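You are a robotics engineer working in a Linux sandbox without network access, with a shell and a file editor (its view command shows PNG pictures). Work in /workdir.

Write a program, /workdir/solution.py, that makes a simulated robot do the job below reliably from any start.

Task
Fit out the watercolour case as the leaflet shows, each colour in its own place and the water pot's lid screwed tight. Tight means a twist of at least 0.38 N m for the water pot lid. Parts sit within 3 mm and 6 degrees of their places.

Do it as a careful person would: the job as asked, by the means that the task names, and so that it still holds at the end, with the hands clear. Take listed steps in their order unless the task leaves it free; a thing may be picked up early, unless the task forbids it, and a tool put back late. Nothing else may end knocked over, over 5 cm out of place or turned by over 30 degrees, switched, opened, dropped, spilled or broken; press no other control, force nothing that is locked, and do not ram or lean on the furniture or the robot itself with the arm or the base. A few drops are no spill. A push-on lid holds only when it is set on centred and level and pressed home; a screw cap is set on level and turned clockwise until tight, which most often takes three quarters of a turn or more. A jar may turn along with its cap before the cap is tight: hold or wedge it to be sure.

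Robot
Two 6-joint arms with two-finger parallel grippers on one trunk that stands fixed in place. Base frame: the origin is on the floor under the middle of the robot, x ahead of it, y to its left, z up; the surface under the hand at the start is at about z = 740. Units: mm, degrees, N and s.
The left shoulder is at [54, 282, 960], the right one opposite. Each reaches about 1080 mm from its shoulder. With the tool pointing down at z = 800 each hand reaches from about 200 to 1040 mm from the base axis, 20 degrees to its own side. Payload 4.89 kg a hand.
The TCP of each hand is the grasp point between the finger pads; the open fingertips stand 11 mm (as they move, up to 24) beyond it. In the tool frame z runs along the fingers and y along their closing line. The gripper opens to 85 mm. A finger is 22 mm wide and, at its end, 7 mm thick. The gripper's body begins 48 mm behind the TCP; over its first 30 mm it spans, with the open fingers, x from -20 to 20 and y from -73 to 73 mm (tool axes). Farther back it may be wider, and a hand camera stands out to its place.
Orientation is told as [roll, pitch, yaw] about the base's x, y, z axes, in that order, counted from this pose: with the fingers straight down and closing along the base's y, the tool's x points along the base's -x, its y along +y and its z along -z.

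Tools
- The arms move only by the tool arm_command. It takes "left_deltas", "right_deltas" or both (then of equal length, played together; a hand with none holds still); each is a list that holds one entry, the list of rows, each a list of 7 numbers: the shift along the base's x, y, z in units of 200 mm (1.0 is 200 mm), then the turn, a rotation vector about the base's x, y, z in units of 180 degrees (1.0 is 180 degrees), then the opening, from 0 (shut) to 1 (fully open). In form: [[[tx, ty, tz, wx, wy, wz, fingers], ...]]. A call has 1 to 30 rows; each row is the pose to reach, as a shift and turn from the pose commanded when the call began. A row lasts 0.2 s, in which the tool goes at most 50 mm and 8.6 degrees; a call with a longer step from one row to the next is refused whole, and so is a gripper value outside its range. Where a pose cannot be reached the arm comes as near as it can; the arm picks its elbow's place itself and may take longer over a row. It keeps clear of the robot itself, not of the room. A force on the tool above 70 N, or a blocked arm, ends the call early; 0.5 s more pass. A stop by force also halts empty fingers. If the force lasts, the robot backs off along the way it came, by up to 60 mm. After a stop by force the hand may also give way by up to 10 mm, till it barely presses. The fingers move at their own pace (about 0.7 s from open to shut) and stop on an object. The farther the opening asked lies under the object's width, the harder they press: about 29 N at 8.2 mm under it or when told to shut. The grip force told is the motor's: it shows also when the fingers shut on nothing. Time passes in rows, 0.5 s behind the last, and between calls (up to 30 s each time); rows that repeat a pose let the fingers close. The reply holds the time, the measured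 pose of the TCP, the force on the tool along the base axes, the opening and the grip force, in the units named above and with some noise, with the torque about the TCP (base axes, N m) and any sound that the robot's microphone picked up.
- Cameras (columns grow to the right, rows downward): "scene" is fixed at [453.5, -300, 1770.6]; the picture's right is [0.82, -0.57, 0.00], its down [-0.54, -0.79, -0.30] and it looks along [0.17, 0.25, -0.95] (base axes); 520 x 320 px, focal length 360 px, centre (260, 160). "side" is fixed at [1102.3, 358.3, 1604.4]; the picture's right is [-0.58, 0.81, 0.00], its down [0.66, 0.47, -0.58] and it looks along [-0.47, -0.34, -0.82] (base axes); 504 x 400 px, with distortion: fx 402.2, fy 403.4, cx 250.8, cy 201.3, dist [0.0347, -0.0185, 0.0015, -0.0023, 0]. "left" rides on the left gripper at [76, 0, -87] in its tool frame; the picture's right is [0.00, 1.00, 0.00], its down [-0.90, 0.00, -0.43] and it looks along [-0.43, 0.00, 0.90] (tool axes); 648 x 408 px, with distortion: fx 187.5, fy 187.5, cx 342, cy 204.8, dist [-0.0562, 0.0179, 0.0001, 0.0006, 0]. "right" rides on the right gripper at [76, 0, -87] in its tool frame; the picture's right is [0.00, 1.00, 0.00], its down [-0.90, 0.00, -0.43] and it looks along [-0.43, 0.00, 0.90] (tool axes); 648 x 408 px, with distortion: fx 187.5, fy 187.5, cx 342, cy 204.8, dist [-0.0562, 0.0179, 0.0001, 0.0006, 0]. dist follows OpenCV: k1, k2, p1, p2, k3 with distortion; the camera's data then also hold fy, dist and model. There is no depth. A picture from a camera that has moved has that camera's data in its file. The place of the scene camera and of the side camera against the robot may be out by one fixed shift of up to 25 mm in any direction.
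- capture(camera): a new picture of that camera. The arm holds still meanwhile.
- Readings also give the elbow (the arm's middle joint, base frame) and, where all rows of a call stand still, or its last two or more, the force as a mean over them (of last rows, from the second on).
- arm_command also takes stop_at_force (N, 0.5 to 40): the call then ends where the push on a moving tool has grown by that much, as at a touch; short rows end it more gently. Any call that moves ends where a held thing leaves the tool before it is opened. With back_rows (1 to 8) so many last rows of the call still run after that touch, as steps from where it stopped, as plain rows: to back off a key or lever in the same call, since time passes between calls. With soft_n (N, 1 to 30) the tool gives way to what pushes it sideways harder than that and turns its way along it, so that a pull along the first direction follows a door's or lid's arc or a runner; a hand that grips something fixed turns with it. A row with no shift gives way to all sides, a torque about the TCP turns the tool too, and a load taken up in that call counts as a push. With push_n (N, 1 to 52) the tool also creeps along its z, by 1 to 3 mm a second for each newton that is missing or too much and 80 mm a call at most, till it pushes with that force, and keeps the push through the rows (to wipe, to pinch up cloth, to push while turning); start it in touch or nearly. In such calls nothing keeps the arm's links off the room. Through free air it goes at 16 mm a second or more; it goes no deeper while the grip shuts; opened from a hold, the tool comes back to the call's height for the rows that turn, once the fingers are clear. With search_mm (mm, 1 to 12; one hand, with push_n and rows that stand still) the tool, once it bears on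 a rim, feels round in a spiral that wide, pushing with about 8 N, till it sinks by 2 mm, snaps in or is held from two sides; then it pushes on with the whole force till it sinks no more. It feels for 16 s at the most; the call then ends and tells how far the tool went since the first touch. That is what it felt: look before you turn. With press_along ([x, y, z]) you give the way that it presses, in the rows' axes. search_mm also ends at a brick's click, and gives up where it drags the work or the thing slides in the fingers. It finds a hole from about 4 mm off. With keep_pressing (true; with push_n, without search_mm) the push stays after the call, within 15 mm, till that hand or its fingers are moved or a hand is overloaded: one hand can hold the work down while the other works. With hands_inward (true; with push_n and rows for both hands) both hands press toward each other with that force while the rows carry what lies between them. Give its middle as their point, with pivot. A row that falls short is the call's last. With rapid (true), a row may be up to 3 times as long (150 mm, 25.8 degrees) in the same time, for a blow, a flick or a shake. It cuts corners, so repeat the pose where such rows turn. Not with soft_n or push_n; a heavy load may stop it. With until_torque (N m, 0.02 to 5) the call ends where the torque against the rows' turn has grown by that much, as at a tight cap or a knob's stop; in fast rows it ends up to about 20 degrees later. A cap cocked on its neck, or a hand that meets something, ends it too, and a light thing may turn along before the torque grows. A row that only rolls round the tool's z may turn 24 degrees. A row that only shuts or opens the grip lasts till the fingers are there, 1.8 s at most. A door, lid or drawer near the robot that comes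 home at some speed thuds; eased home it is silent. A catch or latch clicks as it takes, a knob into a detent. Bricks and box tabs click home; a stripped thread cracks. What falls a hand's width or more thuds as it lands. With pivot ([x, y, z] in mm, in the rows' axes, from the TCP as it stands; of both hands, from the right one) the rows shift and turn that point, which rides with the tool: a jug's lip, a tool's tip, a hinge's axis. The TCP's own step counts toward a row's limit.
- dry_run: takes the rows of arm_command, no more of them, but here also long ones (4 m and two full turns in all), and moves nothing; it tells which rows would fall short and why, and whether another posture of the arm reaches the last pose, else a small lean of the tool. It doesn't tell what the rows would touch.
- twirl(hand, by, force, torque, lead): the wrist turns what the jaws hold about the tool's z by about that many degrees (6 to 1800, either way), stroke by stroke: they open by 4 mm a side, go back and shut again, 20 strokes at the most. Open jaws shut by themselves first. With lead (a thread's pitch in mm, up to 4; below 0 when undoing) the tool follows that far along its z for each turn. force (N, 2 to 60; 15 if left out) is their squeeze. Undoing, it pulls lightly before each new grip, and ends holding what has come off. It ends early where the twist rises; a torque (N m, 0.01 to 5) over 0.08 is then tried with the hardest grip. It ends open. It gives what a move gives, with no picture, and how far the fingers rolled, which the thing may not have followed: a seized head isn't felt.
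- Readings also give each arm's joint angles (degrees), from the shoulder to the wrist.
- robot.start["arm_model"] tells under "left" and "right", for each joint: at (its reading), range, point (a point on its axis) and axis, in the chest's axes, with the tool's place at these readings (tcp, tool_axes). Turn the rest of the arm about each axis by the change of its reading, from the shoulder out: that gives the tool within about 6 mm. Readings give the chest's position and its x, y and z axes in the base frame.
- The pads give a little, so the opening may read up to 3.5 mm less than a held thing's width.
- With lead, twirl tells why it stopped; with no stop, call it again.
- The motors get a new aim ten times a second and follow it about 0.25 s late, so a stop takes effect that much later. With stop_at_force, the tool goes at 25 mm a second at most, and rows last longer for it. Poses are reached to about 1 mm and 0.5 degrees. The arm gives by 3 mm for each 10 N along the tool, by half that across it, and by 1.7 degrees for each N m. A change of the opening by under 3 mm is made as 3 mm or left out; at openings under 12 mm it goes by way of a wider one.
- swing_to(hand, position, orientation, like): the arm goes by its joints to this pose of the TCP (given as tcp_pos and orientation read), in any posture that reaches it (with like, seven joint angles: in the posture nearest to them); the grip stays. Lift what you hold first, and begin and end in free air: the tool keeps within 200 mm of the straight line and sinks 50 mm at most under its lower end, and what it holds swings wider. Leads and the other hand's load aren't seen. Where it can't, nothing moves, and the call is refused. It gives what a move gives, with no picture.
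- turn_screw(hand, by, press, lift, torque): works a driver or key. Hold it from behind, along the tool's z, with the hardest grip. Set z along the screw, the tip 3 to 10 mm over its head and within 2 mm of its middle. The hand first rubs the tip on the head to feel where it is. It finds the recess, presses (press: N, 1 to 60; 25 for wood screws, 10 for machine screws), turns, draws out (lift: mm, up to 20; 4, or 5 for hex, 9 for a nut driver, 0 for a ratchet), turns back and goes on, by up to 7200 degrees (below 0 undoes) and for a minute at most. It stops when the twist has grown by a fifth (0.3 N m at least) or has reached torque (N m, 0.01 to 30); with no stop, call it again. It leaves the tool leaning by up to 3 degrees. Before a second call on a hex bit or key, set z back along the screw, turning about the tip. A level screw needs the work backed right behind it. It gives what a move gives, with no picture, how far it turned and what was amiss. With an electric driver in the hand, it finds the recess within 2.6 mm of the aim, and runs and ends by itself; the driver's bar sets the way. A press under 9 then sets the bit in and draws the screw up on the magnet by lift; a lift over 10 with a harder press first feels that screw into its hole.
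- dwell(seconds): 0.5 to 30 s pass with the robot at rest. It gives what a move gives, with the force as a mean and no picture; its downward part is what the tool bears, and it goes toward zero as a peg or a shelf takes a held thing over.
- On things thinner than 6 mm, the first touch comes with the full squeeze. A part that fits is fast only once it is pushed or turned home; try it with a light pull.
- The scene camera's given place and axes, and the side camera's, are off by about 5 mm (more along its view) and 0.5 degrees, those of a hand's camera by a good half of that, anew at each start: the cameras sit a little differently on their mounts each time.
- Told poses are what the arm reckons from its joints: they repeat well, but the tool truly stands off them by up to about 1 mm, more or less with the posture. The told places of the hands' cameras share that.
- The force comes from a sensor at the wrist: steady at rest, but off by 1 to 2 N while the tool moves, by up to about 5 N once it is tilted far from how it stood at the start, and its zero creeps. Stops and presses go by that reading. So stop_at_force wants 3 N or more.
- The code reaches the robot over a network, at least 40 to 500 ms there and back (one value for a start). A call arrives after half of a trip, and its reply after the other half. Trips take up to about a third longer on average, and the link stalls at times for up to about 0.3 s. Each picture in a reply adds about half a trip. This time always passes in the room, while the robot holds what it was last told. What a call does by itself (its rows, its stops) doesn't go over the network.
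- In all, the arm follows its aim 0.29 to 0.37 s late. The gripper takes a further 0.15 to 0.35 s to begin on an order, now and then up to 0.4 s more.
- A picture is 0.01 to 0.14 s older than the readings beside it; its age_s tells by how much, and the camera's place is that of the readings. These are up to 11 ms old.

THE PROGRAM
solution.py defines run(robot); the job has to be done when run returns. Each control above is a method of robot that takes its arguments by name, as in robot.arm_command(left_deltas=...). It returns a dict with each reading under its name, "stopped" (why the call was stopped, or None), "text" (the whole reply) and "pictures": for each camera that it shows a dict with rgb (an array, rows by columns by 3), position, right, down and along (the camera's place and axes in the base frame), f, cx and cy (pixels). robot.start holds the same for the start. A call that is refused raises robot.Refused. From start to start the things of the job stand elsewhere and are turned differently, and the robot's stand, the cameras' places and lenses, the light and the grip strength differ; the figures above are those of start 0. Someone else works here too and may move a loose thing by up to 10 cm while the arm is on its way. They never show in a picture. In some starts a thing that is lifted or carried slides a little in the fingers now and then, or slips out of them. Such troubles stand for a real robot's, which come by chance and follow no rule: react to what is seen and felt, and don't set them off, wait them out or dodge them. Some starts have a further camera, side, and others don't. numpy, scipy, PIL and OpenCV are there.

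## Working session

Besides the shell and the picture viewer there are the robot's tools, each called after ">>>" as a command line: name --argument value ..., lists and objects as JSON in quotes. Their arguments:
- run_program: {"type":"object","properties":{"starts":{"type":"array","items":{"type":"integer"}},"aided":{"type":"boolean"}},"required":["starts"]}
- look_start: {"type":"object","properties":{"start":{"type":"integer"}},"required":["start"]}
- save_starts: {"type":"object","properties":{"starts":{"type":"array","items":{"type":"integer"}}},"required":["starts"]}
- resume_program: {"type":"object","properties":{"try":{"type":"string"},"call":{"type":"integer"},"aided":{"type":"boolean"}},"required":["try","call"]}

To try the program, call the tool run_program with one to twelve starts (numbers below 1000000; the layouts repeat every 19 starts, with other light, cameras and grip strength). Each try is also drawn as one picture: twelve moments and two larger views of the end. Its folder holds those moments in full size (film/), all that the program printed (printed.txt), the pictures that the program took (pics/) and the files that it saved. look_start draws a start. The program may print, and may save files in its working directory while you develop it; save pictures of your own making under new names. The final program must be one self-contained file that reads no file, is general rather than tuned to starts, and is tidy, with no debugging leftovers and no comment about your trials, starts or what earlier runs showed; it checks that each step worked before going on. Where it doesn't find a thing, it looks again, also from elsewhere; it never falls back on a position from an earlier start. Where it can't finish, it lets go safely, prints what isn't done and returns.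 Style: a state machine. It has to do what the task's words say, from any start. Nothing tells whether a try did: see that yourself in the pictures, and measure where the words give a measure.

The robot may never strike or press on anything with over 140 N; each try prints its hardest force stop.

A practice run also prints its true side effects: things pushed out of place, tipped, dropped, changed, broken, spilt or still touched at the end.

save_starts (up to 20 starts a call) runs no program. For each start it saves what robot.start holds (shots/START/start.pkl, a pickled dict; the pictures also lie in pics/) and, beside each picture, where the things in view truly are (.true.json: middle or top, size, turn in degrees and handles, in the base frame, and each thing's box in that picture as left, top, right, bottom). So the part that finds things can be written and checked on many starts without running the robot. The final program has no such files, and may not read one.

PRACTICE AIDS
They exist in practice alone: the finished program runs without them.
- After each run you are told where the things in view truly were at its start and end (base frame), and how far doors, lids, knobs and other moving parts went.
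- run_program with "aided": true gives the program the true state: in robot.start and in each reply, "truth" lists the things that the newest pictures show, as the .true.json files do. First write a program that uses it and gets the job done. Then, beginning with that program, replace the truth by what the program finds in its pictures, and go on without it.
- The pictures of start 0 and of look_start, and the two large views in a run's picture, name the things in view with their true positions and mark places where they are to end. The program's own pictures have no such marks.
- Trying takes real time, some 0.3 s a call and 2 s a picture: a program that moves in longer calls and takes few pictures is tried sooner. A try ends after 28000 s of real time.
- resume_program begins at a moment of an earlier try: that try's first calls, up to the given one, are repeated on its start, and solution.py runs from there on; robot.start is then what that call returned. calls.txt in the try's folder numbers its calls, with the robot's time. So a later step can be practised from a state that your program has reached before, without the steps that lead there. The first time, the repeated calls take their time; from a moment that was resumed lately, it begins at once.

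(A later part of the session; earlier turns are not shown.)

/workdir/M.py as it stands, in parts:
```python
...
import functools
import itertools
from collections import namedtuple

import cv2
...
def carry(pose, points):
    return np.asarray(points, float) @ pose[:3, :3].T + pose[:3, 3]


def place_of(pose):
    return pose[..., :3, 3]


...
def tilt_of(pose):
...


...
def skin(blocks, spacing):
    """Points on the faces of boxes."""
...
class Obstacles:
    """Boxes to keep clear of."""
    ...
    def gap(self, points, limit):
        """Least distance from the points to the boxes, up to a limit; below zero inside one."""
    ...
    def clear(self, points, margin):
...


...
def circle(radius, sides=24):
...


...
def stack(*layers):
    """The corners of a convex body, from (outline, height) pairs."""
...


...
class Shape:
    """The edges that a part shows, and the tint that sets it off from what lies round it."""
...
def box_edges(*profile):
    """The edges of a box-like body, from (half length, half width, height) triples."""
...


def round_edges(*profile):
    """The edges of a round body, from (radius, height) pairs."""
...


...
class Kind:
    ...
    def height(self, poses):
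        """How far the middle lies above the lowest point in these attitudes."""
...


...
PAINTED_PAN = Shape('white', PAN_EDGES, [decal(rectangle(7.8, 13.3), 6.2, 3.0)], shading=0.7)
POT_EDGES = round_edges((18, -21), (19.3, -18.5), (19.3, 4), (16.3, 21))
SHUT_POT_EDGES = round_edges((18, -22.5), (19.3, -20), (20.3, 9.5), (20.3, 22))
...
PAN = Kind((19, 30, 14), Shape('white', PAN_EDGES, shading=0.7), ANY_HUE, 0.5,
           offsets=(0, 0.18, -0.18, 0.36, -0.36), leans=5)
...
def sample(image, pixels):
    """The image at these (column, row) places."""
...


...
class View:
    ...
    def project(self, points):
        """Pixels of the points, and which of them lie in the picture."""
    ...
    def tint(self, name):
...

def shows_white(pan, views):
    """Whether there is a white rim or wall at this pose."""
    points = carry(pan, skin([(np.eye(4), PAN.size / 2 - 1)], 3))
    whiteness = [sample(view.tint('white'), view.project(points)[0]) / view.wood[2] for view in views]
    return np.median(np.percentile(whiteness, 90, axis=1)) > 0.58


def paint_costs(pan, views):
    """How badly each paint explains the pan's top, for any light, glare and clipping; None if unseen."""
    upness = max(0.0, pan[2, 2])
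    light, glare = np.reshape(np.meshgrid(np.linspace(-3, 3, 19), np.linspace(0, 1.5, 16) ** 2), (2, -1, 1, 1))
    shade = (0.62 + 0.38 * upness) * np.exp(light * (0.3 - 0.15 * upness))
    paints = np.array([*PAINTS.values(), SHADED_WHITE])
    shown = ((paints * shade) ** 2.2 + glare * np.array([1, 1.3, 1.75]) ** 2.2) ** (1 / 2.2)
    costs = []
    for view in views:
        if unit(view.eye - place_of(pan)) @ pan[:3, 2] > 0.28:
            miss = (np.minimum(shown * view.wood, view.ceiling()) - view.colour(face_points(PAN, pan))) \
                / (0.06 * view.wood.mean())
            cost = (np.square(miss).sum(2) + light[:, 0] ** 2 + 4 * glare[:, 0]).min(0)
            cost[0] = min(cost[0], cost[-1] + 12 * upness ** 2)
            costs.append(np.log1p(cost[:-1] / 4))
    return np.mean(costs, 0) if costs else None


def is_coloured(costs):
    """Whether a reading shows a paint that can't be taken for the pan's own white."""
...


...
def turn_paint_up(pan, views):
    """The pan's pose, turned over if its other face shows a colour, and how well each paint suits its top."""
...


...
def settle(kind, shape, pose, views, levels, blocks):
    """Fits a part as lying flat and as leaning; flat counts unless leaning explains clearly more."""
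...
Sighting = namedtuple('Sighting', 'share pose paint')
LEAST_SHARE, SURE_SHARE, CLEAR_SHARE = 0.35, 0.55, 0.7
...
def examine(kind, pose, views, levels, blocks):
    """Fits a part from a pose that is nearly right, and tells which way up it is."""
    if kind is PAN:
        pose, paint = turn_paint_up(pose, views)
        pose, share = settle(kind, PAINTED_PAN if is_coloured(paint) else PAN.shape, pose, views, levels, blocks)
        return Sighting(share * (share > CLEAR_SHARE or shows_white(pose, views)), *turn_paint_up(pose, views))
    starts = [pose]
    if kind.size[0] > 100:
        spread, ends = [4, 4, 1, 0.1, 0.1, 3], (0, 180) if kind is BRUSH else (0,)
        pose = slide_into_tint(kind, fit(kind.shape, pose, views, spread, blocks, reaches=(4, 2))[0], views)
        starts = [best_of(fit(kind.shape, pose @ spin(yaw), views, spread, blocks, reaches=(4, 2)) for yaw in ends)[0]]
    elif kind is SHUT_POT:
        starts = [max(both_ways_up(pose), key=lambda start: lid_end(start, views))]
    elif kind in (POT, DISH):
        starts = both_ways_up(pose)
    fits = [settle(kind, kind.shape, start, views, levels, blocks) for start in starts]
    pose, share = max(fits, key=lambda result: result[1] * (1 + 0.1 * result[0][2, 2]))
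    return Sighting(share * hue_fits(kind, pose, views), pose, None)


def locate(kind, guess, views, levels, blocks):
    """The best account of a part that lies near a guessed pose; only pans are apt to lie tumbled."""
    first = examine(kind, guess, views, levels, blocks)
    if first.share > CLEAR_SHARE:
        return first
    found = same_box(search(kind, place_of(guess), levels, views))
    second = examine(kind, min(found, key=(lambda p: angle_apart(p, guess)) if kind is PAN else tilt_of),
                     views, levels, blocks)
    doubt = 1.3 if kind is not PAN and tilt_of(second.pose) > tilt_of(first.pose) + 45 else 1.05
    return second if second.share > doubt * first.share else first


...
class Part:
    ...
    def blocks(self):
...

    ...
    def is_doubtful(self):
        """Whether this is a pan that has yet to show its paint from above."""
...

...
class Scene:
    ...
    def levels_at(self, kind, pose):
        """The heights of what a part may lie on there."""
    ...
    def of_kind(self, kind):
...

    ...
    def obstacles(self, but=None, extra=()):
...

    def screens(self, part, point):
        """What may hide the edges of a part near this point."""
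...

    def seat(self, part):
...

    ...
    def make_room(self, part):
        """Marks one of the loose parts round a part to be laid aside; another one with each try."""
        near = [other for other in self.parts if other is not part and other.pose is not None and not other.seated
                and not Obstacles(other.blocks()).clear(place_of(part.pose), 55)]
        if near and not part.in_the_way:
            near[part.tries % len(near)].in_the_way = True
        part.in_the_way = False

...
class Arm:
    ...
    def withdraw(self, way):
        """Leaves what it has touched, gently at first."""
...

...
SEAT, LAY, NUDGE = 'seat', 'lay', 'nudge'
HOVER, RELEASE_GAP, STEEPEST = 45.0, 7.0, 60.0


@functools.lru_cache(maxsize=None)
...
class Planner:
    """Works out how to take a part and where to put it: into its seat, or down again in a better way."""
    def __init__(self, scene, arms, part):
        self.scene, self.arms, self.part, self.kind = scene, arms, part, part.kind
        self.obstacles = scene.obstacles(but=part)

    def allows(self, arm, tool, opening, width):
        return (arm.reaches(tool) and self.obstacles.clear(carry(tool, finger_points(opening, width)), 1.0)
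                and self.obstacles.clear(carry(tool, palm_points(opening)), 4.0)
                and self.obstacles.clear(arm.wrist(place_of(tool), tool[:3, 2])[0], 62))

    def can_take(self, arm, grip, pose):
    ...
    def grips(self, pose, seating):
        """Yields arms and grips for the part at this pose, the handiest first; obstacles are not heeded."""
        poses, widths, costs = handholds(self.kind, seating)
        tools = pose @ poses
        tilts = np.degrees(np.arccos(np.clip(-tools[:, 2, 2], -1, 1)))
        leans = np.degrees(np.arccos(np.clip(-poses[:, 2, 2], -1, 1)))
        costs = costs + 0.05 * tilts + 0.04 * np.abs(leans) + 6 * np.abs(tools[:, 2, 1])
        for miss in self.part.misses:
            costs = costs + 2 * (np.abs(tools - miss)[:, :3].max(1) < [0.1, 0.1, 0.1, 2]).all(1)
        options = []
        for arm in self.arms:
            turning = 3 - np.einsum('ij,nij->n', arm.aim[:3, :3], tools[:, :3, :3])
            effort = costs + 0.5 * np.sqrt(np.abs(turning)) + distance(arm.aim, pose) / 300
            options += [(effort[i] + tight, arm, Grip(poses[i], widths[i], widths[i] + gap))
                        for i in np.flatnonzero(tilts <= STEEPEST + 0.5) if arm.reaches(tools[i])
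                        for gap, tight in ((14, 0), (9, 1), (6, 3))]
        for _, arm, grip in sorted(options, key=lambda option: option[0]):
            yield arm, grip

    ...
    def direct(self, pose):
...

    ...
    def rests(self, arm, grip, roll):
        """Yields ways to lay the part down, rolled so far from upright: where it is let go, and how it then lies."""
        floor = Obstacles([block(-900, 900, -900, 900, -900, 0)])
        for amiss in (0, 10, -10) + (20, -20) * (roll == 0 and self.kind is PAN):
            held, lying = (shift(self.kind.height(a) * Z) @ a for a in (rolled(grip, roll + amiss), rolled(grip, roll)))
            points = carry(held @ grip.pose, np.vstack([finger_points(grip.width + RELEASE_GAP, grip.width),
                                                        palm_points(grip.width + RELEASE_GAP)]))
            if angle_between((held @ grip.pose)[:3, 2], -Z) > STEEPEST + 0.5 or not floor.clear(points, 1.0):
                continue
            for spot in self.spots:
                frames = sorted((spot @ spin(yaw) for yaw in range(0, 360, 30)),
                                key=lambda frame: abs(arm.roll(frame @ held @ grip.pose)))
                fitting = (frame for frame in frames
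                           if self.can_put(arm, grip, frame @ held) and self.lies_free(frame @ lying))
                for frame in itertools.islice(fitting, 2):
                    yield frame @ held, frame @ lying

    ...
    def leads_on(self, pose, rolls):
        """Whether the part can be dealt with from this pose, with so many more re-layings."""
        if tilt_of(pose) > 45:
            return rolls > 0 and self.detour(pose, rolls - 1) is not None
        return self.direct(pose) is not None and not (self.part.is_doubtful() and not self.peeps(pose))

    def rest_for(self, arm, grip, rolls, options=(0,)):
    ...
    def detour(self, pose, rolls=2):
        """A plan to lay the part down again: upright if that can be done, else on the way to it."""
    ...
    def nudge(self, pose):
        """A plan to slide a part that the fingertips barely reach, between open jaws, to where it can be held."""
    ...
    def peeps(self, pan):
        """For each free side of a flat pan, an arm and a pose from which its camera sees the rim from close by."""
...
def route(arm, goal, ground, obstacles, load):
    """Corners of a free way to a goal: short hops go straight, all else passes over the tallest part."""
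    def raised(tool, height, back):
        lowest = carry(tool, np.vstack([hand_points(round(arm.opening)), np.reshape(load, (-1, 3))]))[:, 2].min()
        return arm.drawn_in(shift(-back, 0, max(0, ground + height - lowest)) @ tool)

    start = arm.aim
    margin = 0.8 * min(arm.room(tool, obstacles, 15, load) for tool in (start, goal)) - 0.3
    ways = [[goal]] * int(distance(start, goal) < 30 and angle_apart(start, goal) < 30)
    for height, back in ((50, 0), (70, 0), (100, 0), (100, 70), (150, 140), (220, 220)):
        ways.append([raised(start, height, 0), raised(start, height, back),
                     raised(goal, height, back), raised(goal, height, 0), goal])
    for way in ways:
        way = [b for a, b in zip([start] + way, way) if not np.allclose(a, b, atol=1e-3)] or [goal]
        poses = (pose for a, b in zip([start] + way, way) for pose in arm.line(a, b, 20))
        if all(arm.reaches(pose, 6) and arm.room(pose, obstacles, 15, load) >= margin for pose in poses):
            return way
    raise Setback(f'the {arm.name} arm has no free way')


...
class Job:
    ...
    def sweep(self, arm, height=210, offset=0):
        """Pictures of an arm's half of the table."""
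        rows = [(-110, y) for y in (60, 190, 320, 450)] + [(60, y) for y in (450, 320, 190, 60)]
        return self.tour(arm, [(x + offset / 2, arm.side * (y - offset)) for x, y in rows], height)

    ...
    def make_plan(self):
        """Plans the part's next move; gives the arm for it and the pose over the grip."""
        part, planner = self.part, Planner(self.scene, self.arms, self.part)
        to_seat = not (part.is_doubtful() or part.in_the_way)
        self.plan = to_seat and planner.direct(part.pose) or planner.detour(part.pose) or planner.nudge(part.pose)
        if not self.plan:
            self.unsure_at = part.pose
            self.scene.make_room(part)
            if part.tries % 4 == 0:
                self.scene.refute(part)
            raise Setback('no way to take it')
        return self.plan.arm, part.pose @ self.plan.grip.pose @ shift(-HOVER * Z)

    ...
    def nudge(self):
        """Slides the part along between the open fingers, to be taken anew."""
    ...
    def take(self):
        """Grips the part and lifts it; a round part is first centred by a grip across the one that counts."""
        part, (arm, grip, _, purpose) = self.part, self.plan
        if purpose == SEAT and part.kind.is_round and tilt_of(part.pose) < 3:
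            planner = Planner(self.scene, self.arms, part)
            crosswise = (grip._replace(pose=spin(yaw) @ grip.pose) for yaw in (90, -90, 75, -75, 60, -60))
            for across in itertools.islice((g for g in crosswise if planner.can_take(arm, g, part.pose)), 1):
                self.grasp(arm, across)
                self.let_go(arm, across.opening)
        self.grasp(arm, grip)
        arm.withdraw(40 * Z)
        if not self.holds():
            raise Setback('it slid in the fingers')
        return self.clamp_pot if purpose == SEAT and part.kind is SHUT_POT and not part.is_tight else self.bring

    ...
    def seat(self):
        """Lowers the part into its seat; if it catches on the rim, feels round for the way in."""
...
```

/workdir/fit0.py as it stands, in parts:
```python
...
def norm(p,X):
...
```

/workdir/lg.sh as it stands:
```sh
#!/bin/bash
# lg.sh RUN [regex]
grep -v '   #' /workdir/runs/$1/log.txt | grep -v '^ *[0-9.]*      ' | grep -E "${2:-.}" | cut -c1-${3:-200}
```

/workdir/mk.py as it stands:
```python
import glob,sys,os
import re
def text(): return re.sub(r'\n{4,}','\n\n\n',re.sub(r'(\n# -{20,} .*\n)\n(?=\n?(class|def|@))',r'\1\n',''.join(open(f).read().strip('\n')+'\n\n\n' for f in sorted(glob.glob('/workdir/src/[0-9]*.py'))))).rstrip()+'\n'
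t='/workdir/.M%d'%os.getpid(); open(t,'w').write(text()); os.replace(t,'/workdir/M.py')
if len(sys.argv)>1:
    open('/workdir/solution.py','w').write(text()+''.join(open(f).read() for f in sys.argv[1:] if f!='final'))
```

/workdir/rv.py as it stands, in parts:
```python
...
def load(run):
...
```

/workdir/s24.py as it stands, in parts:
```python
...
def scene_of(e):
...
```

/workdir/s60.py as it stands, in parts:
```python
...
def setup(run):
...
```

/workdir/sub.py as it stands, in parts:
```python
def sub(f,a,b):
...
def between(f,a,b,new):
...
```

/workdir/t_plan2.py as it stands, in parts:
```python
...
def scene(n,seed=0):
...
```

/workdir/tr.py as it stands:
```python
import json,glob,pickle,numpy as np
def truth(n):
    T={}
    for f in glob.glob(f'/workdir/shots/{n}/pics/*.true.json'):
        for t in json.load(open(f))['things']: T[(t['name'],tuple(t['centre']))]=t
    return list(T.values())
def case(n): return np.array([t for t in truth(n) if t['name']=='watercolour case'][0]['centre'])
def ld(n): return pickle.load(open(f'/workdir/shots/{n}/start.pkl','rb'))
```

```bash
cd /workdir; export OMP_NUM_THREADS=1; cat > s61.py <<'E'
from s60 import *
def feats(pan,views):
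    pts=carry(pan, skin([(np.eye(4), PAN.size / 2 - 1)], 3)); ring=place_of(pan)+np.c_[circle(27),np.full(24,-3)]
    a,b=[],[]
    for v in views:
        w=sample(v.tint('white'), v.project(pts)[0])/v.wood[2]; r=sample(v.tint('white'), v.project(ring)[0])/v.wood[2]
        a.append(np.percentile(w,90)); b.append(np.percentile(w,85)-np.percentile(r,40))
    return np.median(a),np.median(b)
rows=[]
for f in sorted(glob.glob('cache/gh_*.pkl')):
    run=f[9:-4]; vs,e1,T=setup(run); found=set(); sc=scene_of(e1)
    for p in sc.of_kind(PAN): p.pose=None
    ob=sc.obstacles()
    for o in pickle.load(open(f,'rb')):
        if o['share']<.3 and o['e']>4: continue
        a,b=feats(o['pose'],[vs[i] for i in o['views']]); pen=ob.gap(carry(o['pose'],skin(PAN.body,6)),10)
        rows.append((o['e']<4,o['share'],a,b,pen,o['n'],o['in_case'],tilt_of(o['pose']),o['e'],run,place_of(o['pose']).round(),o['t']['tilt']))
        if o['e']<4: found.add(o['t']['name'])
    print(run,len(found),[ (t['name'],t['centre'],t['tilt']) for t in T if 'pan' in t['name'] and t['name'] not in found][:3])
pickle.dump(rows,open('cache/rows.pkl','wb'))
tr=[r for r in rows if r[0]]; gh=[r for r in rows if not r[0] and r[8]>22]
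print(len(tr),len(gh))
for k,n in ((1,'share'),(2,'white'),(3,'contrast'),(4,'pen'),(5,'rank')):
    print(n,'true',np.percentile([r[k] for r in tr],[0,1,5,50,95,99,100]).round(2),'ghost',np.percentile([r[k] for r in gh],[0,5,50,90,95,99,100]).round(2))
f=lambda r:'s%.2f w%.2f c%.2f pen%.1f n%d in%d t%d e%.0f %s %s T%d'%r[1:]
print('weak true'); [print(f(r)) for r in tr if r[1]<.5 or r[3]<.4 or r[5]>20 or r[4]<-1.5]
print('strong ghosts'); [print(f(r)) for r in gh if r[1]>.35 and r[3]>.3]
E
python s61.py
```

```text
022_start100 12 [('pan rail', [580.0, -295.0, 753.0], 0), ('pan rail', [650.0, -295.0, 753.0], 0)]
022_start101 11 [('pan rail', [680.0, -245.0, 753.0], 0), ('orange paint pan', [881.0, 486.0, 749.0], 90), ('pan rail', [760.0, -350.0, 753.0], 0)]
022_start102 12 [('pan rail', [530.0, -295.0, 753.0], 0), ('pan rail', [600.0, -295.0, 753.0], 0)]
022_start103 12 [('pan rail', [689.0, -296.0, 753.0], 0), ('pan rail', [750.0, -245.0, 753.0], 0)]
022_start104 12 [('pan rail', [580.0, -445.0, 753.0], 0), ('pan rail', [650.0, -445.0, 753.0], 0)]
022_start105 12 [('pan rail', [499.0, -294.0, 753.0], 0), ('pan rail', [606.0, -349.0, 753.0], 0)]
022_start106 12 [('pan rail', [578.0, -314.0, 753.0], 0), ('pan rail', [650.0, -245.0, 753.0], 0)]
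022_start107 12 [('pan rail', [530.0, -345.0, 753.0], 0), ('pan rail', [599.0, -322.0, 753.0], 0)]
022_start108 12 [('pan rail', [715.0, -581.0, 753.0], 0), ('pan rail', [706.0, -447.0, 753.0], 0)]
022_start109 12 [('pan rail', [679.0, -354.0, 753.0], 0), ('pan rail', [750.0, -295.0, 753.0], 0)]
022_start110 12 [('pan rail', [530.0, -345.0, 753.0], 0), ('pan rail', [600.0, -345.0, 753.0], 0)]
022_start111 12 [('pan rail', [680.0, -395.0, 753.0], 0), ('pan rail', [750.0, -395.0, 753.0], 0)]
024_start117 12 [('pan rail', [769.0, -318.0, 753.0], 0), ('pan rail', [650.0, -245.0, 753.0], 0)]
024_start121 12 [('pan rail', [530.0, -295.0, 753.0], 0), ('pan rail', [600.0, -295.0, 753.0], 0)]
024_start122 12 [('pan rail', [689.0, -296.0, 753.0], 0), ('pan rail', [750.0, -245.0, 753.0], 0)]
024_start123 12 [('pan rail', [580.0, -445.0, 753.0], 0), ('pan rail', [650.0, -445.0, 753.0], 0)]
024_start124 12 [('pan rail', [499.0, -294.0, 753.0], 0), ('pan rail', [606.0, -349.0, 753.0], 0)]
024_start128 11 [('pan rail', [679.0, -354.0, 753.0], 0), ('red paint pan', [613.0, 339.0, 747.0], 180), ('pan rail', [750.0, -295.0, 753.0], 0)]
024_start130 12 [('pan rail', [680.0, -395.0, 753.0], 0), ('pan rail', [750.0, -395.0, 753.0], 0)]
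024_start132 12 [('pan rail', [580.0, -245.0, 753.0], 0), ('pan rail', [650.0, -245.0, 753.0], 0)]
024_start133 12 [('pan rail', [630.0, -345.0, 753.0], 0), ('pan rail', [700.0, -345.0, 753.0], 0)]
024_start134 11 [('pan rail', [580.0, -445.0, 753.0], 0), ('orange paint pan', [521.0, 174.0, 749.0], 90), ('pan rail', [650.0, -445.0, 753.0], 0)]
024_start135 12 [('pan rail', [587.0, -360.0, 753.0], 0), ('pan rail', [650.0, -295.0, 753.0], 0)]
024_start137 12 [('pan rail', [669.0, -364.0, 753.0], 0), ('pan rail', [750.0, -295.0, 753.0], 0)]
292 103
share true [0.36 0.45 0.51 0.67 0.78 0.82 0.86] ghost [0.3  0.3  0.35 0.46 0.5  0.56 0.72]
white true [0.74 0.86 1.   1.41 2.15 2.32 2.46] ghost [0.31 0.37 0.59 1.06 1.16 1.45 1.88]
contrast true [0.28 0.44 0.54 0.9  1.72 1.9  1.99] ghost [-0.04  0.02  0.2   0.41  0.63  0.95  1.05]
pen true [-1.13 -0.75 -0.06  1.    1.07  1.12  1.15] ghost [-21.32  -4.46  -1.15   3.05   4.29   9.84  10.  ]
rank true [ 1.    1.    1.    7.   12.   23.81 43.  ] ghost [ 1.    1.   18.   32.   37.   42.96 45.  ]
weak true
s0.46 w2.15 c1.70 pen1.0 n8 in0 t89 e1 022_start100 [521. 424. 750.] T90
s0.48 w1.05 c0.63 pen1.0 n7 in0 t0 e2 022_start101 [740. 521. 747.] T0
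s0.41 w1.89 c1.35 pen1.1 n11 in0 t89 e1 022_start104 [524. 137. 750.] T90
s0.49 w1.84 c1.34 pen1.1 n13 in0 t89 e1 022_start104 [519. 203. 750.] T90
s0.75 w1.65 c1.30 pen1.0 n23 in0 t0 e2 022_start105 [688. 514. 747.] T0
s0.45 w1.25 c0.69 pen1.0 n1 in0 t0 e1 022_start106 [576. 257. 756.] T0
s0.44 w1.24 c0.79 pen1.0 n6 in0 t0 e1 022_start106 [562. 211. 756.] T0
s0.47 w0.86 c0.54 pen0.9 n9 in0 t0 e0 022_start110 [721. 362. 756.] T0
s0.47 w0.86 c0.54 pen0.9 n21 in0 t0 e0 022_start110 [721. 362. 756.] T0
s0.46 w2.26 c1.73 pen-0.5 n12 in0 t71 e3 024_start117 [525. 342. 750.] T56
s0.59 w1.29 c0.84 pen1.0 n32 in0 t0 e1 024_start122 [753. 348. 757.] T0
s0.46 w1.26 c0.45 pen0.9 n10 in0 t0 e1 024_start123 [738. 344. 747.] T0
s0.36 w1.48 c0.85 pen1.0 n11 in0 t90 e2 024_start123 [524. 138. 750.] T90
s0.46 w1.48 c0.88 pen1.0 n15 in0 t89 e1 024_start123 [519. 203. 750.] T90
s0.58 w1.26 c0.45 pen0.9 n43 in0 t0 e1 024_start123 [738. 344. 747.] T0
s0.60 w0.84 c0.35 pen1.0 n6 in0 t0 e1 024_start124 [652. 394. 756.] T0
s0.52 w0.74 c0.28 pen1.0 n12 in0 t0 e1 024_start124 [592. 515. 747.] T0
s0.77 w1.44 c0.99 pen1.0 n36 in0 t0 e1 024_start135 [794. 186. 756.] T0
s0.56 w0.84 c0.40 pen1.0 n7 in0 t0 e1 024_start137 [873. 265. 756.] T0
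strong ghosts
s0.37 w0.81 c0.36 pen-11.7 n19 in0 t89 e192 022_start101 [997. 194. 750.] T0
s0.36 w0.74 c0.34 pen-1.5 n37 in0 t8 e64 022_start104 [ 554. -386.  758.] T0
s0.37 w0.99 c0.49 pen-3.4 n27 in0 t0 e35 022_start109 [ 651. -374.  747.] T0
s0.43 w1.28 c0.95 pen-11.2 n14 in0 t80 e208 022_start111 [ 839. -584.  752.] T0
s0.38 w0.91 c0.33 pen4.3 n12 in0 t11 e46 024_start123 [527.  42. 753.] T0
s0.36 w0.84 c0.31 pen-2.6 n18 in0 t72 e46 024_start123 [522.  -2. 749.] T0
s0.40 w0.79 c0.31 pen9.9 n31 in0 t73 e38 024_start123 [528. -23. 767.] T0
s0.53 w1.45 c1.05 pen-10.6 n18 in0 t78 e209 024_start130 [ 838. -584.  751.] T0
s0.39 w0.61 c0.34 pen-0.5 n1 in1 t11 e234 024_start133 [ 803. -111.  766.] T0
s0.38 w0.77 c0.35 pen-0.7 n18 in0 t11 e48 024_start134 [ 554. -485.  762.] T0
s0.72 w1.45 c0.72 pen-21.3 n31 in0 t19 e238 024_start134 [ 884. -409.  740.] T0
s0.35 w0.84 c0.41 pen-1.6 n32 in0 t8 e34 024_start134 [ 554. -467.  759.] T0
s0.41 w0.51 c0.33 pen3.1 n2 in1 t63 e225 024_start137 [ 895. -126.  785.] T0
```

```bash
cd /workdir; export OMP_NUM_THREADS=1; cp -r src src_024; cat sub.py; cat > s62.py <<'E'
from s60 import *
import M
cases=[]
for f in sorted(glob.glob('cache/gh_*.pkl')):
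    run=f[9:-4]; os_=[o for o in pickle.load(open(f,'rb')) if o['e']<5 and 45<o['t']['tilt']<135]
    if os_:
        vs,e1,T=setup(run); sc=scene_of(e1)
        for p in sc.of_kind(PAN): p.pose=None
        for o in os_: cases.append((run,o,[vs[i] for i in o['views']],sc))
for run in sorted(glob.glob('runs/02[24]*')):
    es=list(load(run[5:]).values())
    for a,b in zip(es,es[1:]):
        if a['state']==b['state']=='look' and a['part']==b['part'] and 'pan' in a['part'] and b['n']-a['n']<3:
            P=[p for n,p,_,_ in b['parts'] if n==b['part']][0]
            ts=[t for t in b['truth'] or [] if np.linalg.norm(t['centre']-place_of(P))<6 and 80<t['tilt']<100]
            if ts and 45<tilt_of(P)<135:
                sc=scene_of(b); [p for p in sc.parts if p.step.name==b['part']][0].pose=None
                cases.append((run[5:]+'L',dict(pose=P,t=ts[0]),[a['view'],b['view']],sc))
print(len(cases))
shapes={'old':PAN.shape}
for nm,(a,b,z0,z1,sh) in {'A':(9.7,15.2,-6.5,6.5,.7),'B':(9.2,15.2,-6.5,6.5,.7),'C':(9.7,15.2,-6.5,6.5,1.5),'D':(9.2,15,-6.5,6.5,3),'E':(9.7,15.2,-7,7,.7)}.items(): shapes[nm]=Shape('white',box_edges((a,b,z0),(a,b,z1)),shading=sh)
for nm,sh in shapes.items():
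    R=[]
    for run,o,views,sc in cases:
        P,s=settle(PAN,sh,o['pose'],views,sc.levels_at(PAN,o['pose']),sc.screens(None,place_of(o['pose'])))
        R.append((s,np.linalg.norm((place_of(P)-o['t']['centre'])[:2]),abs(tilt_of(P)-o['t']['tilt'])))
    R=np.array(R); print(nm,R.mean(0).round(2),R[:,0].round(2),R[:,1].max().round(1))
E
python s62.py; ./lg.sh 022_start107 'SETB|blue' 200 | head -30
```

```text
def sub(f,a,b):
    f='/workdir/src/'+[x for x in __import__('os').listdir('/workdir/src') if x.startswith(str(f)) and x.endswith('.py')][0]
    s=open(f).read(); assert s.count(a)==1,(f,a[:60],s.count(a)); open(f,'w').write(s.replace(a,b))
def between(f,a,b,new):
    f='/workdir/src/'+[x for x in __import__('os').listdir('/workdir/src') if x.startswith(str(f)) and x.endswith('.py')][0]
    s=open(f).read(); assert s.count(a)==1,(f,a,s.count(a)); i=s.index(a); j=s.index(b,i) if b else len(s); open(f,'w').write(s[:i]+new+s[j:])
26
old [0.5  0.99 0.82] [0.46 0.61 0.43 0.5  0.49 0.37 0.47 0.52 0.56 0.55 0.43 0.47 0.64 0.42 0.59 0.43 0.43 0.44 0.5  0.55 0.48 0.5  0.59 0.68 0.56 0.42] 2.9
A [0.55 0.96 0.49] [0.64 0.56 0.45 0.54 0.47 0.47 0.5  0.59 0.53 0.57 0.56 0.51 0.53 0.41 0.58 0.51 0.52 0.53 0.57 0.56 0.63 0.63 0.79 0.71 0.62 0.41] 1.8
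B [0.57 0.91 0.57] [0.67 0.6  0.46 0.57 0.45 0.49 0.54 0.62 0.54 0.59 0.63 0.54 0.58 0.42 0.62 0.54 0.6  0.58 0.51 0.43 0.69 0.61 0.8  0.69 0.64 0.41] 1.7
C [0.55 1.   0.7 ] [0.64 0.56 0.45 0.54 0.38 0.47 0.5  0.59 0.53 0.57 0.56 0.51 0.53 0.41 0.58 0.51 0.52 0.53 0.57 0.56 0.63 0.63 0.79 0.71 0.62 0.41] 2.2
D [0.57 1.04 1.25] [0.67 0.62 0.47 0.59 0.4  0.49 0.55 0.64 0.55 0.6  0.61 0.54 0.58 0.43 0.6  0.51 0.59 0.55 0.5  0.43 0.68 0.59 0.81 0.7  0.65 0.41] 4.3
E [0.49 0.96 0.82] [0.58 0.53 0.39 0.42 0.33 0.47 0.46 0.45 0.5  0.5  0.51 0.49 0.48 0.36 0.48 0.48 0.47 0.5  0.5  0.54 0.55 0.58 0.66 0.65 0.56 0.41] 2.5
 379.6 look blue pan cpu34
 385.6   seen (740.0 381.9 747.2|t0.0 y89.0) 0.83 TRUE blue paint pan e[0.  0.9 0.2] t0 y89.0 plan left False (740.0 381.9 773.8|t0.0 h-1.0) > (681.5 193.0 782.8|t0.0 h-0.2) w19/33
 385.6 take blue pan cpu34
 394.5 bring blue pan cpu34
 396.0   SETBACK stopped in row 4 (left hand): the held thing left the tool; the commanded pose is now the measured one
 396.0 recover blue pan cpu34
 401.0 seek blue pan cpu34
 409.0 look blue pan cpu37
 409.0   SETBACK no way to take it
 409.0 recover blue pan cpu39
 409.0 seek blue pan cpu39
 424.2 look blue pan cpu44
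 424.2   SETBACK no way to take it
 424.2 recover blue pan cpu45
 424.2 seek blue pan cpu45
 462.7   SETBACK the grip missed
 485.1   SETBACK stopped in row 2 (right hand): the held thing left the tool; the commanded pose is now the measured one
 496.0   SETBACK stopped in row 2 (right hand): the held thing left the tool; the commanded pose is now the measured one
 507.7   SETBACK stopped in row 2 (right hand): the held thing left the tool; the commanded pose is now the measured one
 531.4 look blue pan cpu55
 536.5   SETBACK it is not where it was seen
 536.5 recover blue pan cpu55
 536.5 seek blue pan cpu55
 545.5 look blue pan cpu58
 545.5   SETBACK no way to take it
 545.5 recover blue pan cpu59
 545.5 seek blue pan cpu59
 557.5 look blue pan cpu63
 557.5   SETBACK no way to take it
 557.5 recover blue pan cpu63
```

```bash
cd /workdir; awk '$1>=394 && $1<=537' runs/022_start107/log.txt | grep -v "pic \| rail \|^ *[0-9.]* *    [a-z]* *[a-z]* (" | cut -c1-200 | grep -v "o85" | head -70; grep "^ *[0-9.]*      blue" runs/022_start107/log.txt | head -20
```

```text
 394.5    #218 l 6  o9 [739.8, 381.4, 813.5] [-0.3, -0.3, -1.2] F [-0.4, -0.4, -0.8] T [0.05, -0.06, -0.02] w 18.8 30.3  
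 394.5 bring blue pan cpu34
 396.0    #219 l 10  o9 [720.2, 315.0, 833.1] [0.3, -0.3, -0.4] F [-0.2, 0.1, -0.9] T [-0.03, -0.04, 0.0] w 10.1 0.1 stopped in row 4 (left hand): the held thing left the tool; the commanded pose is n
 396.0   SETBACK stopped in row 4 (left hand): the held thing left the tool; the commanded pose is now the measured one
 396.0 recover blue pan cpu34
 397.1    #220 l 1  o9 [720.0, 314.5, 833.1] [0.2, -0.3, -0.5] F [-0.3, -0.3, -0.1] T [0.04, -0.05, -0.01] w 10.1 0.1  heard: thud
 398.9    #221 l 2  o33 [720.0, 314.5, 833.2] [0.2, -0.3, -0.5] F [-0.3, -0.1, -0.3] T [0.01, -0.04, 0.0] w 32.8 0.0  
 401.0    #222 l 6  o33 [720.1, 314.9, 878.2] [0.2, -0.3, -0.5] F [-0.2, -0.1, -1.0] T [0.01, -0.03, 0.0] w 32.8 0.1  
 401.0 seek blue pan cpu34
 409.0   case (666.0 -59.2 749.2|t0.0 y-0.2) mounts [array([ 1.8, -1.1,  2.5]), array([-3.8,  0.4,  1.6])]
 409.0 look blue pan cpu37
 409.0   SETBACK no way to take it
 409.0 recover blue pan cpu39
 409.0 seek blue pan cpu39
 424.2   case (665.9 -59.1 749.2|t0.0 y-0.2) mounts [array([ 1.8, -1.1,  2.5]), array([-3.8,  0.4,  1.6])]
 424.2 look blue pan cpu44
 424.2   SETBACK no way to take it
 424.2 recover blue pan cpu45
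 424.2 seek blue pan cpu45
 443.4   case (666.2 -59.8 749.2|t0.0 y-0.1) mounts [array([ 1.8, -1.1,  2.5]), array([-3.8,  0.4,  1.6])]
 443.4 look sponge cpu49
 449.7    #248 r 4  o54 [737.0, -205.7, 843.5] [0.0, 0.2, 8.6] F [0.8, -0.1, 0.0] T [0.0, 0.1, -0.01] w 54.3 0.0  
 451.4    #250 r 3  o54 [746.6, -280.9, 823.4] [0.1, 0.3, 8.6] F [0.9, 0.8, 0.0] T [-0.14, 0.15, 0.01] w 54.3 0.1  
 451.4   seen (747.9 -281.0 759.2|t0.0 y97.0) 0.73  plan right False (747.9 -281.0 778.6|t0.0 h7.0) > (705.2 -291.1 778.6|t0.0 h-0.2) w40/54
 451.4 take sponge cpu50
 453.1    #252 r 2  o54 [747.8, -280.7, 813.3] [0.0, 0.3, 7.0] F [0.9, 0.5, 0.0] T [-0.07, 0.13, 0.02] w 54.3 0.1  
 456.3    #253 r 12 {'stop_at_force': 6} o54 [748.2, -280.5, 778.6] [0.0, 0.3, 7.0] F [1.0, 0.7, -0.3] T [-0.1, 0.13, 0.0] w 54.3 0.1  
 458.8    #254 r 2  o30 [748.2, -280.5, 778.9] [0.0, 0.3, 7.0] F [1.0, 0.5, 0.3] T [-0.09, 0.12, 0.01] w 25.5 18.3  
 460.7    #255 r 2  o54 [748.2, -280.4, 778.9] [0.0, 0.3, 7.0] F [0.8, 0.3, 0.0] T [-0.05, 0.11, 0.01] w 54.3 0.2  
 462.7    #256 r 6  o54 [747.6, -280.5, 823.3] [0.0, 0.3, 7.0] F [1.1, 0.7, -0.5] T [-0.12, 0.14, 0.0] w 54.3 0.0  
 462.7   SETBACK the grip missed
 462.7 recover sponge cpu50
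 462.7 seek sponge cpu50
 469.9   case (666.3 -60.0 749.2|t0.0 y-0.1) mounts [array([ 1.8, -1.1,  2.5]), array([-3.8,  0.4,  1.6])]
 469.9 look sponge cpu54
 476.0    #265 r 5  o54 [747.2, -206.6, 843.6] [-0.1, 4.9, 6.3] F [0.6, 0.1, 0.2] T [-0.02, 0.08, 0.0] w 54.3 0.0  
 477.7    #267 r 3  o54 [755.3, -280.7, 823.8] [0.2, 4.8, 6.3] F [1.1, 0.4, 0.5] T [-0.07, 0.14, 0.01] w 54.3 0.1  
 477.7   seen (750.1 -281.2 759.2|t0.0 y97.2) 0.72  plan right False (750.1 -281.2 778.6|t0.0 h7.2) > (705.2 -291.1 778.6|t0.0 h-0.2) w40/54
 477.7 take sponge cpu54
 479.3    #269 r 2  o54 [749.5, -281.0, 813.6] [0.1, -0.1, 7.4] F [0.8, 0.2, 0.1] T [-0.04, 0.1, 0.02] w 54.3 0.1  
 482.6    #270 r 12 {'stop_at_force': 6} o54 [750.1, -280.8, 777.8] [0.1, 0.0, 7.4] F [0.8, 0.4, 0.3] T [-0.06, 0.12, 0.02] w 54.3 0.1  
 485.1    #271 r 2  o30 [750.1, -280.7, 778.1] [0.0, 0.0, 7.4] F [1.0, 0.4, 0.1] T [-0.05, 0.13, 0.01] w 31.6 5.7 stopped in row 2 (right hand): the held thing left the tool; the commanded pose is now
 485.1   SETBACK stopped in row 2 (right hand): the held thing left the tool; the commanded pose is now the measured one
 485.1 recover sponge cpu54
 485.1 look sponge cpu54
 487.0    #272 r 5  o54 [740.7, -206.9, 844.0] [0.0, 0.0, 7.4] F [1.2, -0.3, -0.1] T [0.04, 0.16, -0.01] w 54.3 0.1  
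 488.8    #274 r 3  o54 [749.8, -281.5, 823.8] [0.1, 0.0, 7.4] F [1.2, 1.4, 0.2] T [-0.21, 0.17, -0.01] w 54.3 0.0  
 488.8   seen (752.5 -280.6 759.2|t0.0 y95.5) 0.64  plan right False (752.5 -280.6 778.6|t0.0 h5.5) > (705.2 -291.1 778.6|t0.0 h-0.2) w40/54
 488.8 take sponge cpu54
 490.5    #276 r 2  o54 [752.1, -280.9, 813.4] [0.0, 0.0, 5.3] F [0.3, 0.8, 0.4] T [-0.12, 0.04, 0.01] w 54.3 0.1  
 493.7    #277 r 12 {'stop_at_force': 6} o54 [752.3, -280.9, 778.4] [0.0, 0.0, 5.3] F [1.1, 0.4, 0.2] T [-0.08, 0.15, 0.0] w 54.3 0.2  
 496.0    #278 r 2  o30 [752.2, -280.9, 778.6] [0.0, 0.0, 5.3] F [0.6, 0.6, -0.2] T [-0.11, 0.1, 0.0] w 31.9 5.9 stopped in row 2 (right hand): the held thing left the tool; the commanded pose is now 
 496.0   SETBACK stopped in row 2 (right hand): the held thing left the tool; the commanded pose is now the measured one
 496.0 recover sponge cpu54
 496.0 look sponge cpu54
 497.9    #279 r 5  o54 [745.5, -205.2, 844.1] [0.0, 0.0, 5.3] F [0.8, 0.4, 0.4] T [-0.07, 0.11, 0.01] w 54.3 0.0  
 499.6    #281 r 3  o54 [752.4, -280.5, 823.9] [0.1, 0.0, 5.3] F [0.9, 0.7, 0.3] T [-0.09, 0.14, 0.0] w 54.3 0.1  
 499.6   seen (750.2 -281.0 759.2|t0.0 y95.0) 0.70  plan right False (750.2 -281.0 778.6|t0.0 h5.0) > (705.2 -291.1 778.6|t0.0 h-0.2) w40/54
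 499.6 take sponge cpu54
 501.2    #283 r 2  o54 [750.3, -281.3, 813.2] [0.0, 0.0, 5.3] F [0.5, 0.1, 0.3] T [-0.03, 0.07, 0.01] w 54.3 0.0  
 504.5    #284 r 12 {'stop_at_force': 6} o54 [750.7, -281.0, 778.6] [0.0, 0.0, 5.3] F [0.6, 0.5, 0.4] T [-0.08, 0.09, 0.01] w 54.3 0.1  
 507.7    #285 r 2  o30 [750.5, -280.9, 778.3] [0.0, 0.0, 5.0] F [0.7, 0.4, 1.0] T [-0.03, 0.09, 0.01] w 31.6 10.8 stopped in row 2 (right hand): the held thing left the tool; the commanded pose is no
 507.7   SETBACK stopped in row 2 (right hand): the held thing left the tool; the commanded pose is now the measured one
 507.7 recover sponge cpu55
 507.7 look sponge cpu55
 510.5    #286 r 5  o54 [743.2, -206.3, 844.2] [0.0, 0.0, 5.0] F [0.9, 0.3, -0.1] T [-0.05, 0.12, 0.0] w 54.9 0.1  
 512.2    #288 r 3  o54 [750.1, -281.2, 823.6] [0.1, 0.0, 5.0] F [0.8, 0.9, 0.4] T [-0.17, 0.13, 0.01] w 54.9 0.1  
 512.2   seen (751.7 -281.3 759.2|t0.0 y101.3) 0.70  plan right False (751.7 -281.3 778.6|t0.0 h11.3) > (705.2 -291.1 778.6|t0.0 h-0.2) w40/54
 512.2 take sponge cpu55
 513.9    #290 r 2  o54 [752.0, -281.0, 814.4] [0.0, 0.1, 11.2] F [0.7, 0.4, 0.7] T [-0.07, 0.11, 0.0] w 54.9 0.0  
  83.9      blue pan (741.0 381.1 747.2|t0.0 y89.0) 0.69  
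 144.5      blue pan (741.0 381.1 747.2|t0.0 y89.0) 0.69  
 187.9      blue pan (741.0 381.1 747.2|t0.0 y89.0) 0.69  
 409.0      blue pan (766.6 1.3 744.0|t11.5 y-2.0) 0.41 ? 
 424.2      blue pan (764.3 -234.1 747.7|t69.9 y-12.7) 0.52 ? 
 443.4      blue pan (838.4 -581.8 752.7|t32.4 y142.1) 0.36 ? 
 469.9      blue pan (838.4 -581.8 752.7|t32.4 y142.1) 0.36 ? 
 545.5      blue pan (832.6 -327.8 753.9|t44.7 y23.4) 0.45 ? 
 557.5      blue pan (850.3 -320.0 759.9|t52.7 y62.8) 0.57 ? 
 569.3      blue pan (850.3 -320.0 759.9|t52.7 y62.8) 0.57 ? 
 581.0      blue pan (850.3 -320.0 759.9|t52.7 y62.8) 0.57 ? 
 593.8      blue pan (653.4 -78.9 775.2|t57.4 y100.7) 0.51 ? 
 615.3      blue pan (761.8 -230.2 765.5|t78.9 y6.6) 0.41 ? 
 628.8      blue pan (708.2 -490.1 755.3|t45.6 y123.9) 0.36 ? 
 647.4      blue pan None 0.36 ? 
 695.4      blue pan (651.7 15.2 760.2|t2.6 y89.6) 0.39 ? 
 718.9      blue pan (651.8 12.1 759.8|t15.2 y89.4) 0.49 ? 
 735.0      blue pan (651.8 11.8 760.8|t25.6 y93.2) 0.45 ? 
 749.8      blue pan (651.9 11.7 760.8|t27.3 y91.8) 0.48 ? 
 763.8      blue pan (652.5 101.4 752.3|t85.2 y89.3) 0.51 ? 
```

```bash
cd /workdir; export OMP_NUM_THREADS=1; cat > s63.py <<'E'
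from s60 import *
def feats(pan,views,q=(85,40)):
    pts=carry(pan, skin([(np.eye(4), PAN.size / 2 - 1)], 3)); ring=place_of(pan)+np.c_[circle(27),np.full(24,-3)]
    a,b,c=[],[],[]
    for v in views:
        w=sample(v.tint('white'), v.project(pts)[0])/v.wood[2]; r=sample(v.tint('white'), v.project(ring)[0])/v.wood[2]
        a.append(np.percentile(w,90)); b.append(np.percentile(w,85)-np.percentile(r,40)); c.append(np.percentile(w,92)-np.percentile(r,40))
    return np.median(a),np.median(b),np.median(c)
R=[];G=[]
for run in sorted(glob.glob('runs/02[24]*')):
    es=list(load(run[5:]).values()); TT=np.array([t['centre'] for e in es for t in e['truth'] or [] if 'paint' in t['name']])
    for a,b in zip(es,es[1:]):
        if a['state']==b['state']=='look' and a['part']==b['part'] and 'pan' in a['part'] and b['n']-a['n']<3:
            P=[p for n,p,_,_ in b['parts'] if n==b['part']][0]
            ts=[t for t in b['truth'] or [] if np.linalg.norm(t['centre']-place_of(P))<4]
            if ts: R.append((*feats(P,[a['view'],b['view']]),run[-3:],b['part'],place_of(P).round()))
            elif np.linalg.norm(TT-place_of(P),axis=1).min()>25: G.append((*feats(P,[a['view'],b['view']]),run[-3:],b['part'],place_of(P).round()))
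print(len(R),len(G))
for k in range(3): print(np.percentile([r[k] for r in R],[0,1,5,50,100]).round(2),np.percentile([r[k] for r in G],[0,25,50,75,90,100]).round(2))
for r in sorted(R,key=lambda r:r[1])[:6]: print(np.round(r[:3],2),*r[3:])
for r in sorted(G,key=lambda r:-r[1])[:12]: print('G',np.round(r[:3],2),*r[3:])
E
python s63.py
```

```text
419 28
[0.52 0.67 0.8  1.39 2.66] [0.3  0.51 0.92 1.09 1.55 1.82]
[0.21 0.33 0.46 0.94 2.06] [0.   0.06 0.18 0.46 0.82 1.11]
[0.32 0.42 0.55 1.04 2.08] [0.01 0.07 0.2  0.74 1.09 1.42]
[0.63 0.21 0.32] 104 orange pan [737. 343. 747.]
[0.68 0.22 0.32] 137 yellow pan [871. 263. 756.]
[0.78 0.23 0.35] 101 white pan [730. 425. 756.]
[0.89 0.27 0.4 ] 123 orange pan [737. 344. 747.]
[0.69 0.32 0.42] 104 red pan [579.  71. 756.]
[0.67 0.35 0.41] 111 red pan [678. 159. 756.]
G [1.55 1.11 1.3 ] 123 white pan [700. -30. 763.]
G [1.82 1.02 1.15] 128 red pan [802.  13. 770.]
G [1.55 0.92 1.  ] 128 red pan [857.  28. 767.]
G [1.69 0.78 1.42] 128 red pan [858.   7. 770.]
G [1.39 0.66 1.04] 128 red pan [858.   7. 770.]
G [1.19 0.56 0.78] 128 red pan [857.  30. 766.]
G [1.36 0.52 1.06] 128 red pan [861.  -1. 770.]
G [0.71 0.45 0.48] 128 red pan [ 916. -185.  771.]
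G [0.79 0.4  0.46] 128 red pan [ 919. -200.  764.]
G [0.95 0.34 0.73] 107 blue pan [653. -79. 775.]
G [0.55 0.32 0.37] 107 blue pan [ 761. -229.  766.]
G [1.06 0.28 0.3 ] 123 white pan [607. 302. 745.]
```

```bash
cd /workdir; export OMP_NUM_THREADS=1; cat > ed1.py <<'E'
from sub import *
sub(1,"import itertools\n","import itertools\nimport time\n")
sub(3,"POT_EDGES = round_edges((18, -21)","PAN_ON_ITS_SIDE = Shape('white', box_edges((9.2, 15.2, -6.5), (9.2, 15.2, 6.5)), shading=0.7)\nPOT_EDGES = round_edges((18, -21)")
between(5,"def shows_white","def paint_costs",'''def whiteness(pan, views):
    """How much whiter than its surroundings a rim or wall at this pose is."""
    body = carry(pan, skin([(np.eye(4), PAN.size / 2 - 1)], 3))
    around = place_of(pan) + stack((circle(27), -3))
    inner, outer = ([sample(v.tint('white'), v.project(points)[0]) / v.wood[2] for v in views]
                    for points in (body, around))
    return np.median(np.percentile(inner, 92, axis=1) - np.percentile(outer, 40, axis=1))


''')
sub(5,'''        pose, share = settle(kind, PAINTED_PAN if is_coloured(paint) else PAN.shape, pose, views, levels, blocks)
        return Sighting(share * (share > CLEAR_SHARE or shows_white(pose, views)), *turn_paint_up(pose, views))
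''','''        shape = PAN_ON_ITS_SIDE if abs(pose[2, 2]) < 0.5 else PAINTED_PAN if is_coloured(paint) else PAN.shape
        pose, share = settle(kind, shape, pose, views, levels, blocks)
        is_sunk = pose[2, 3] - kind.height(pose) < levels.min() - 4
        is_credible = not is_sunk and (share > 0.62 or whiteness(pose, views) > 0.28)
        return Sighting(share * is_credible, *turn_paint_up(pose, views))
''')
sub(5,'''    return second if second.share > doubt * first.share else first
''','''    best = second if second.share > doubt * first.share else first
    credit = 0.2 * np.clip(whiteness(best.pose, views) - 0.8, 0, 0.6) if kind is PAN else 0
    return best._replace(share=best.share + credit)
''')
sub(6,'''        """Marks one of the loose parts round a part to be laid aside; another one with each try."""
        near = [other for other in self.parts if other is not part and other.pose is not None and not other.seated
                and not Obstacles(other.blocks()).clear(place_of(part.pose), 55)]
''','''        """Marks one of the loose parts round a part or its seat to be laid aside; another one with each try."""
        places = place_of(np.array([part.pose, self.seat(part)]))
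        near = [other for other in self.parts if other is not part and other.pose is not None and not other.seated
                and not Obstacles(other.blocks()).clear(places, 55)]
''')
sub(8,"HOVER, RELEASE_GAP, STEEPEST = 45.0, 7.0, 60.0\n","HOVER, RELEASE_GAP, STEEPEST = 45.0, 7.0, 60.0\nTHINKING_TIME = 60.0\n")
sub(8,'''        self.obstacles = scene.obstacles(but=part)

''','''        self.obstacles = scene.obstacles(but=part)
        self.deadline = time.process_time() + THINKING_TIME

    def while_time_lasts(self, options):
        return itertools.takewhile(lambda _: time.process_time() < self.deadline, options)

''')
sub(8,'''        for _, arm, grip in sorted(options, key=lambda option: option[0]):
''','''        for _, arm, grip in self.while_time_lasts(sorted(options, key=lambda option: option[0])):
''')
sub(8,"            for spot in self.spots:\n","            for spot in self.while_time_lasts(self.spots):\n")
sub(8,'''        return self.direct(pose) is not None and not (self.part.is_doubtful() and not self.peeps(pose))
''','''        if self.part.in_the_way:
            return True
        return self.direct(pose) is not None and not (self.part.is_doubtful() and not self.peeps(pose))
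''')
sub(8,'''    for height, back in ((50, 0), (70, 0), (100, 0), (100, 70), (150, 140), (220, 220)):
''','''    for height, back in ((36, 0),) * bool(len(load)) + ((50, 0), (70, 0), (100, 0), (100, 70), (150, 140), (220, 220)):
''')
sub(8,'''"""Corners of a free way to a goal: short hops go straight, all else passes over the tallest part."""''','''"""Corners of a free way to a goal: short hops go straight, a load stays low and an empty hand passes over all."""''')
sub(9,'''        part, planner = self.part, Planner(self.scene, self.arms, self.part)
        to_seat = not (part.is_doubtful() or part.in_the_way)
        self.plan = to_seat and planner.direct(part.pose) or planner.detour(part.pose) or planner.nudge(part.pose)
''','''        part = self.part
        ways = [Planner.direct] * (not part.is_doubtful() and not part.in_the_way) + [Planner.detour, Planner.nudge]
        self.plan = next(filter(None, (way(Planner(self.scene, self.arms, part), part.pose) for way in ways)), None)
''')
sub(9,'''        rows = [(-110, y) for y in (60, 190, 320, 450)] + [(60, y) for y in (450, 320, 190, 60)]
''','''        columns = 60, 190, 320, 450
        rows = [(x, y) for x, order in ((-190, -1), (-70, 1), (60, -1)) for y in columns[::order]]
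''')
sub(9,"        arm.withdraw(40 * Z)\n","        arm.withdraw(32 * Z)\n")
E
python ed1.py; python mk.py; grep -n "shows_white" M.py; sed -n 30,60p t_plan2.py
```

```text
            plan=plan or pl.detour(p.pose) or pl.nudge(p.pose)
            if plan is None: o+='FAIL'; odd=True; break
            a=plan.arm; a.aim=plan.target@plan.grip.pose; t1,t2=(angle_between((q@plan.grip.pose)[:3,2],-Z) for q in(p.pose,plan.target))
            ease,off=gripinfo(p.kind,plan.grip)
            o+='%s[%d>%d w%d+%d%s%s%s]'%(a.name[0],t1,t2,plan.grip.width,plan.grip.opening-plan.grip.width,' E%.1f'%ease if ease>.5 else '',' o%.0f'%off if abs(off)>1 and p.kind is PAN else '','' if (plan.purpose==SEAT) else ' t%d>%d'%(tilt_of(p.pose),tilt_of(plan.target)))
            odd|=(p.kind is SPONGE and plan.grip.width>30) or ('-v' in sys.argv and (ease>.5 or not (plan.purpose==SEAT) or abs(off)>1 and p.kind is PAN))
            if (plan.purpose==SEAT): p.pose=plan.target; p.seated=True; break
            o+='NUDGE'*(plan.purpose==NUDGE); odd|=plan.purpose==NUDGE; p.pose=plan.target if plan.purpose==NUDGE else flat(p.kind,plan.target); p.cake_signs=[2,None]
        dt=time.time()-t0
        if odd or dt>4: out+=' '+p.step.name[:7]+':'+o+('(%.0fs)'%dt if dt>2 else '')
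    print(out,'%.0fs'%(time.time()-T0),flush=True)
```

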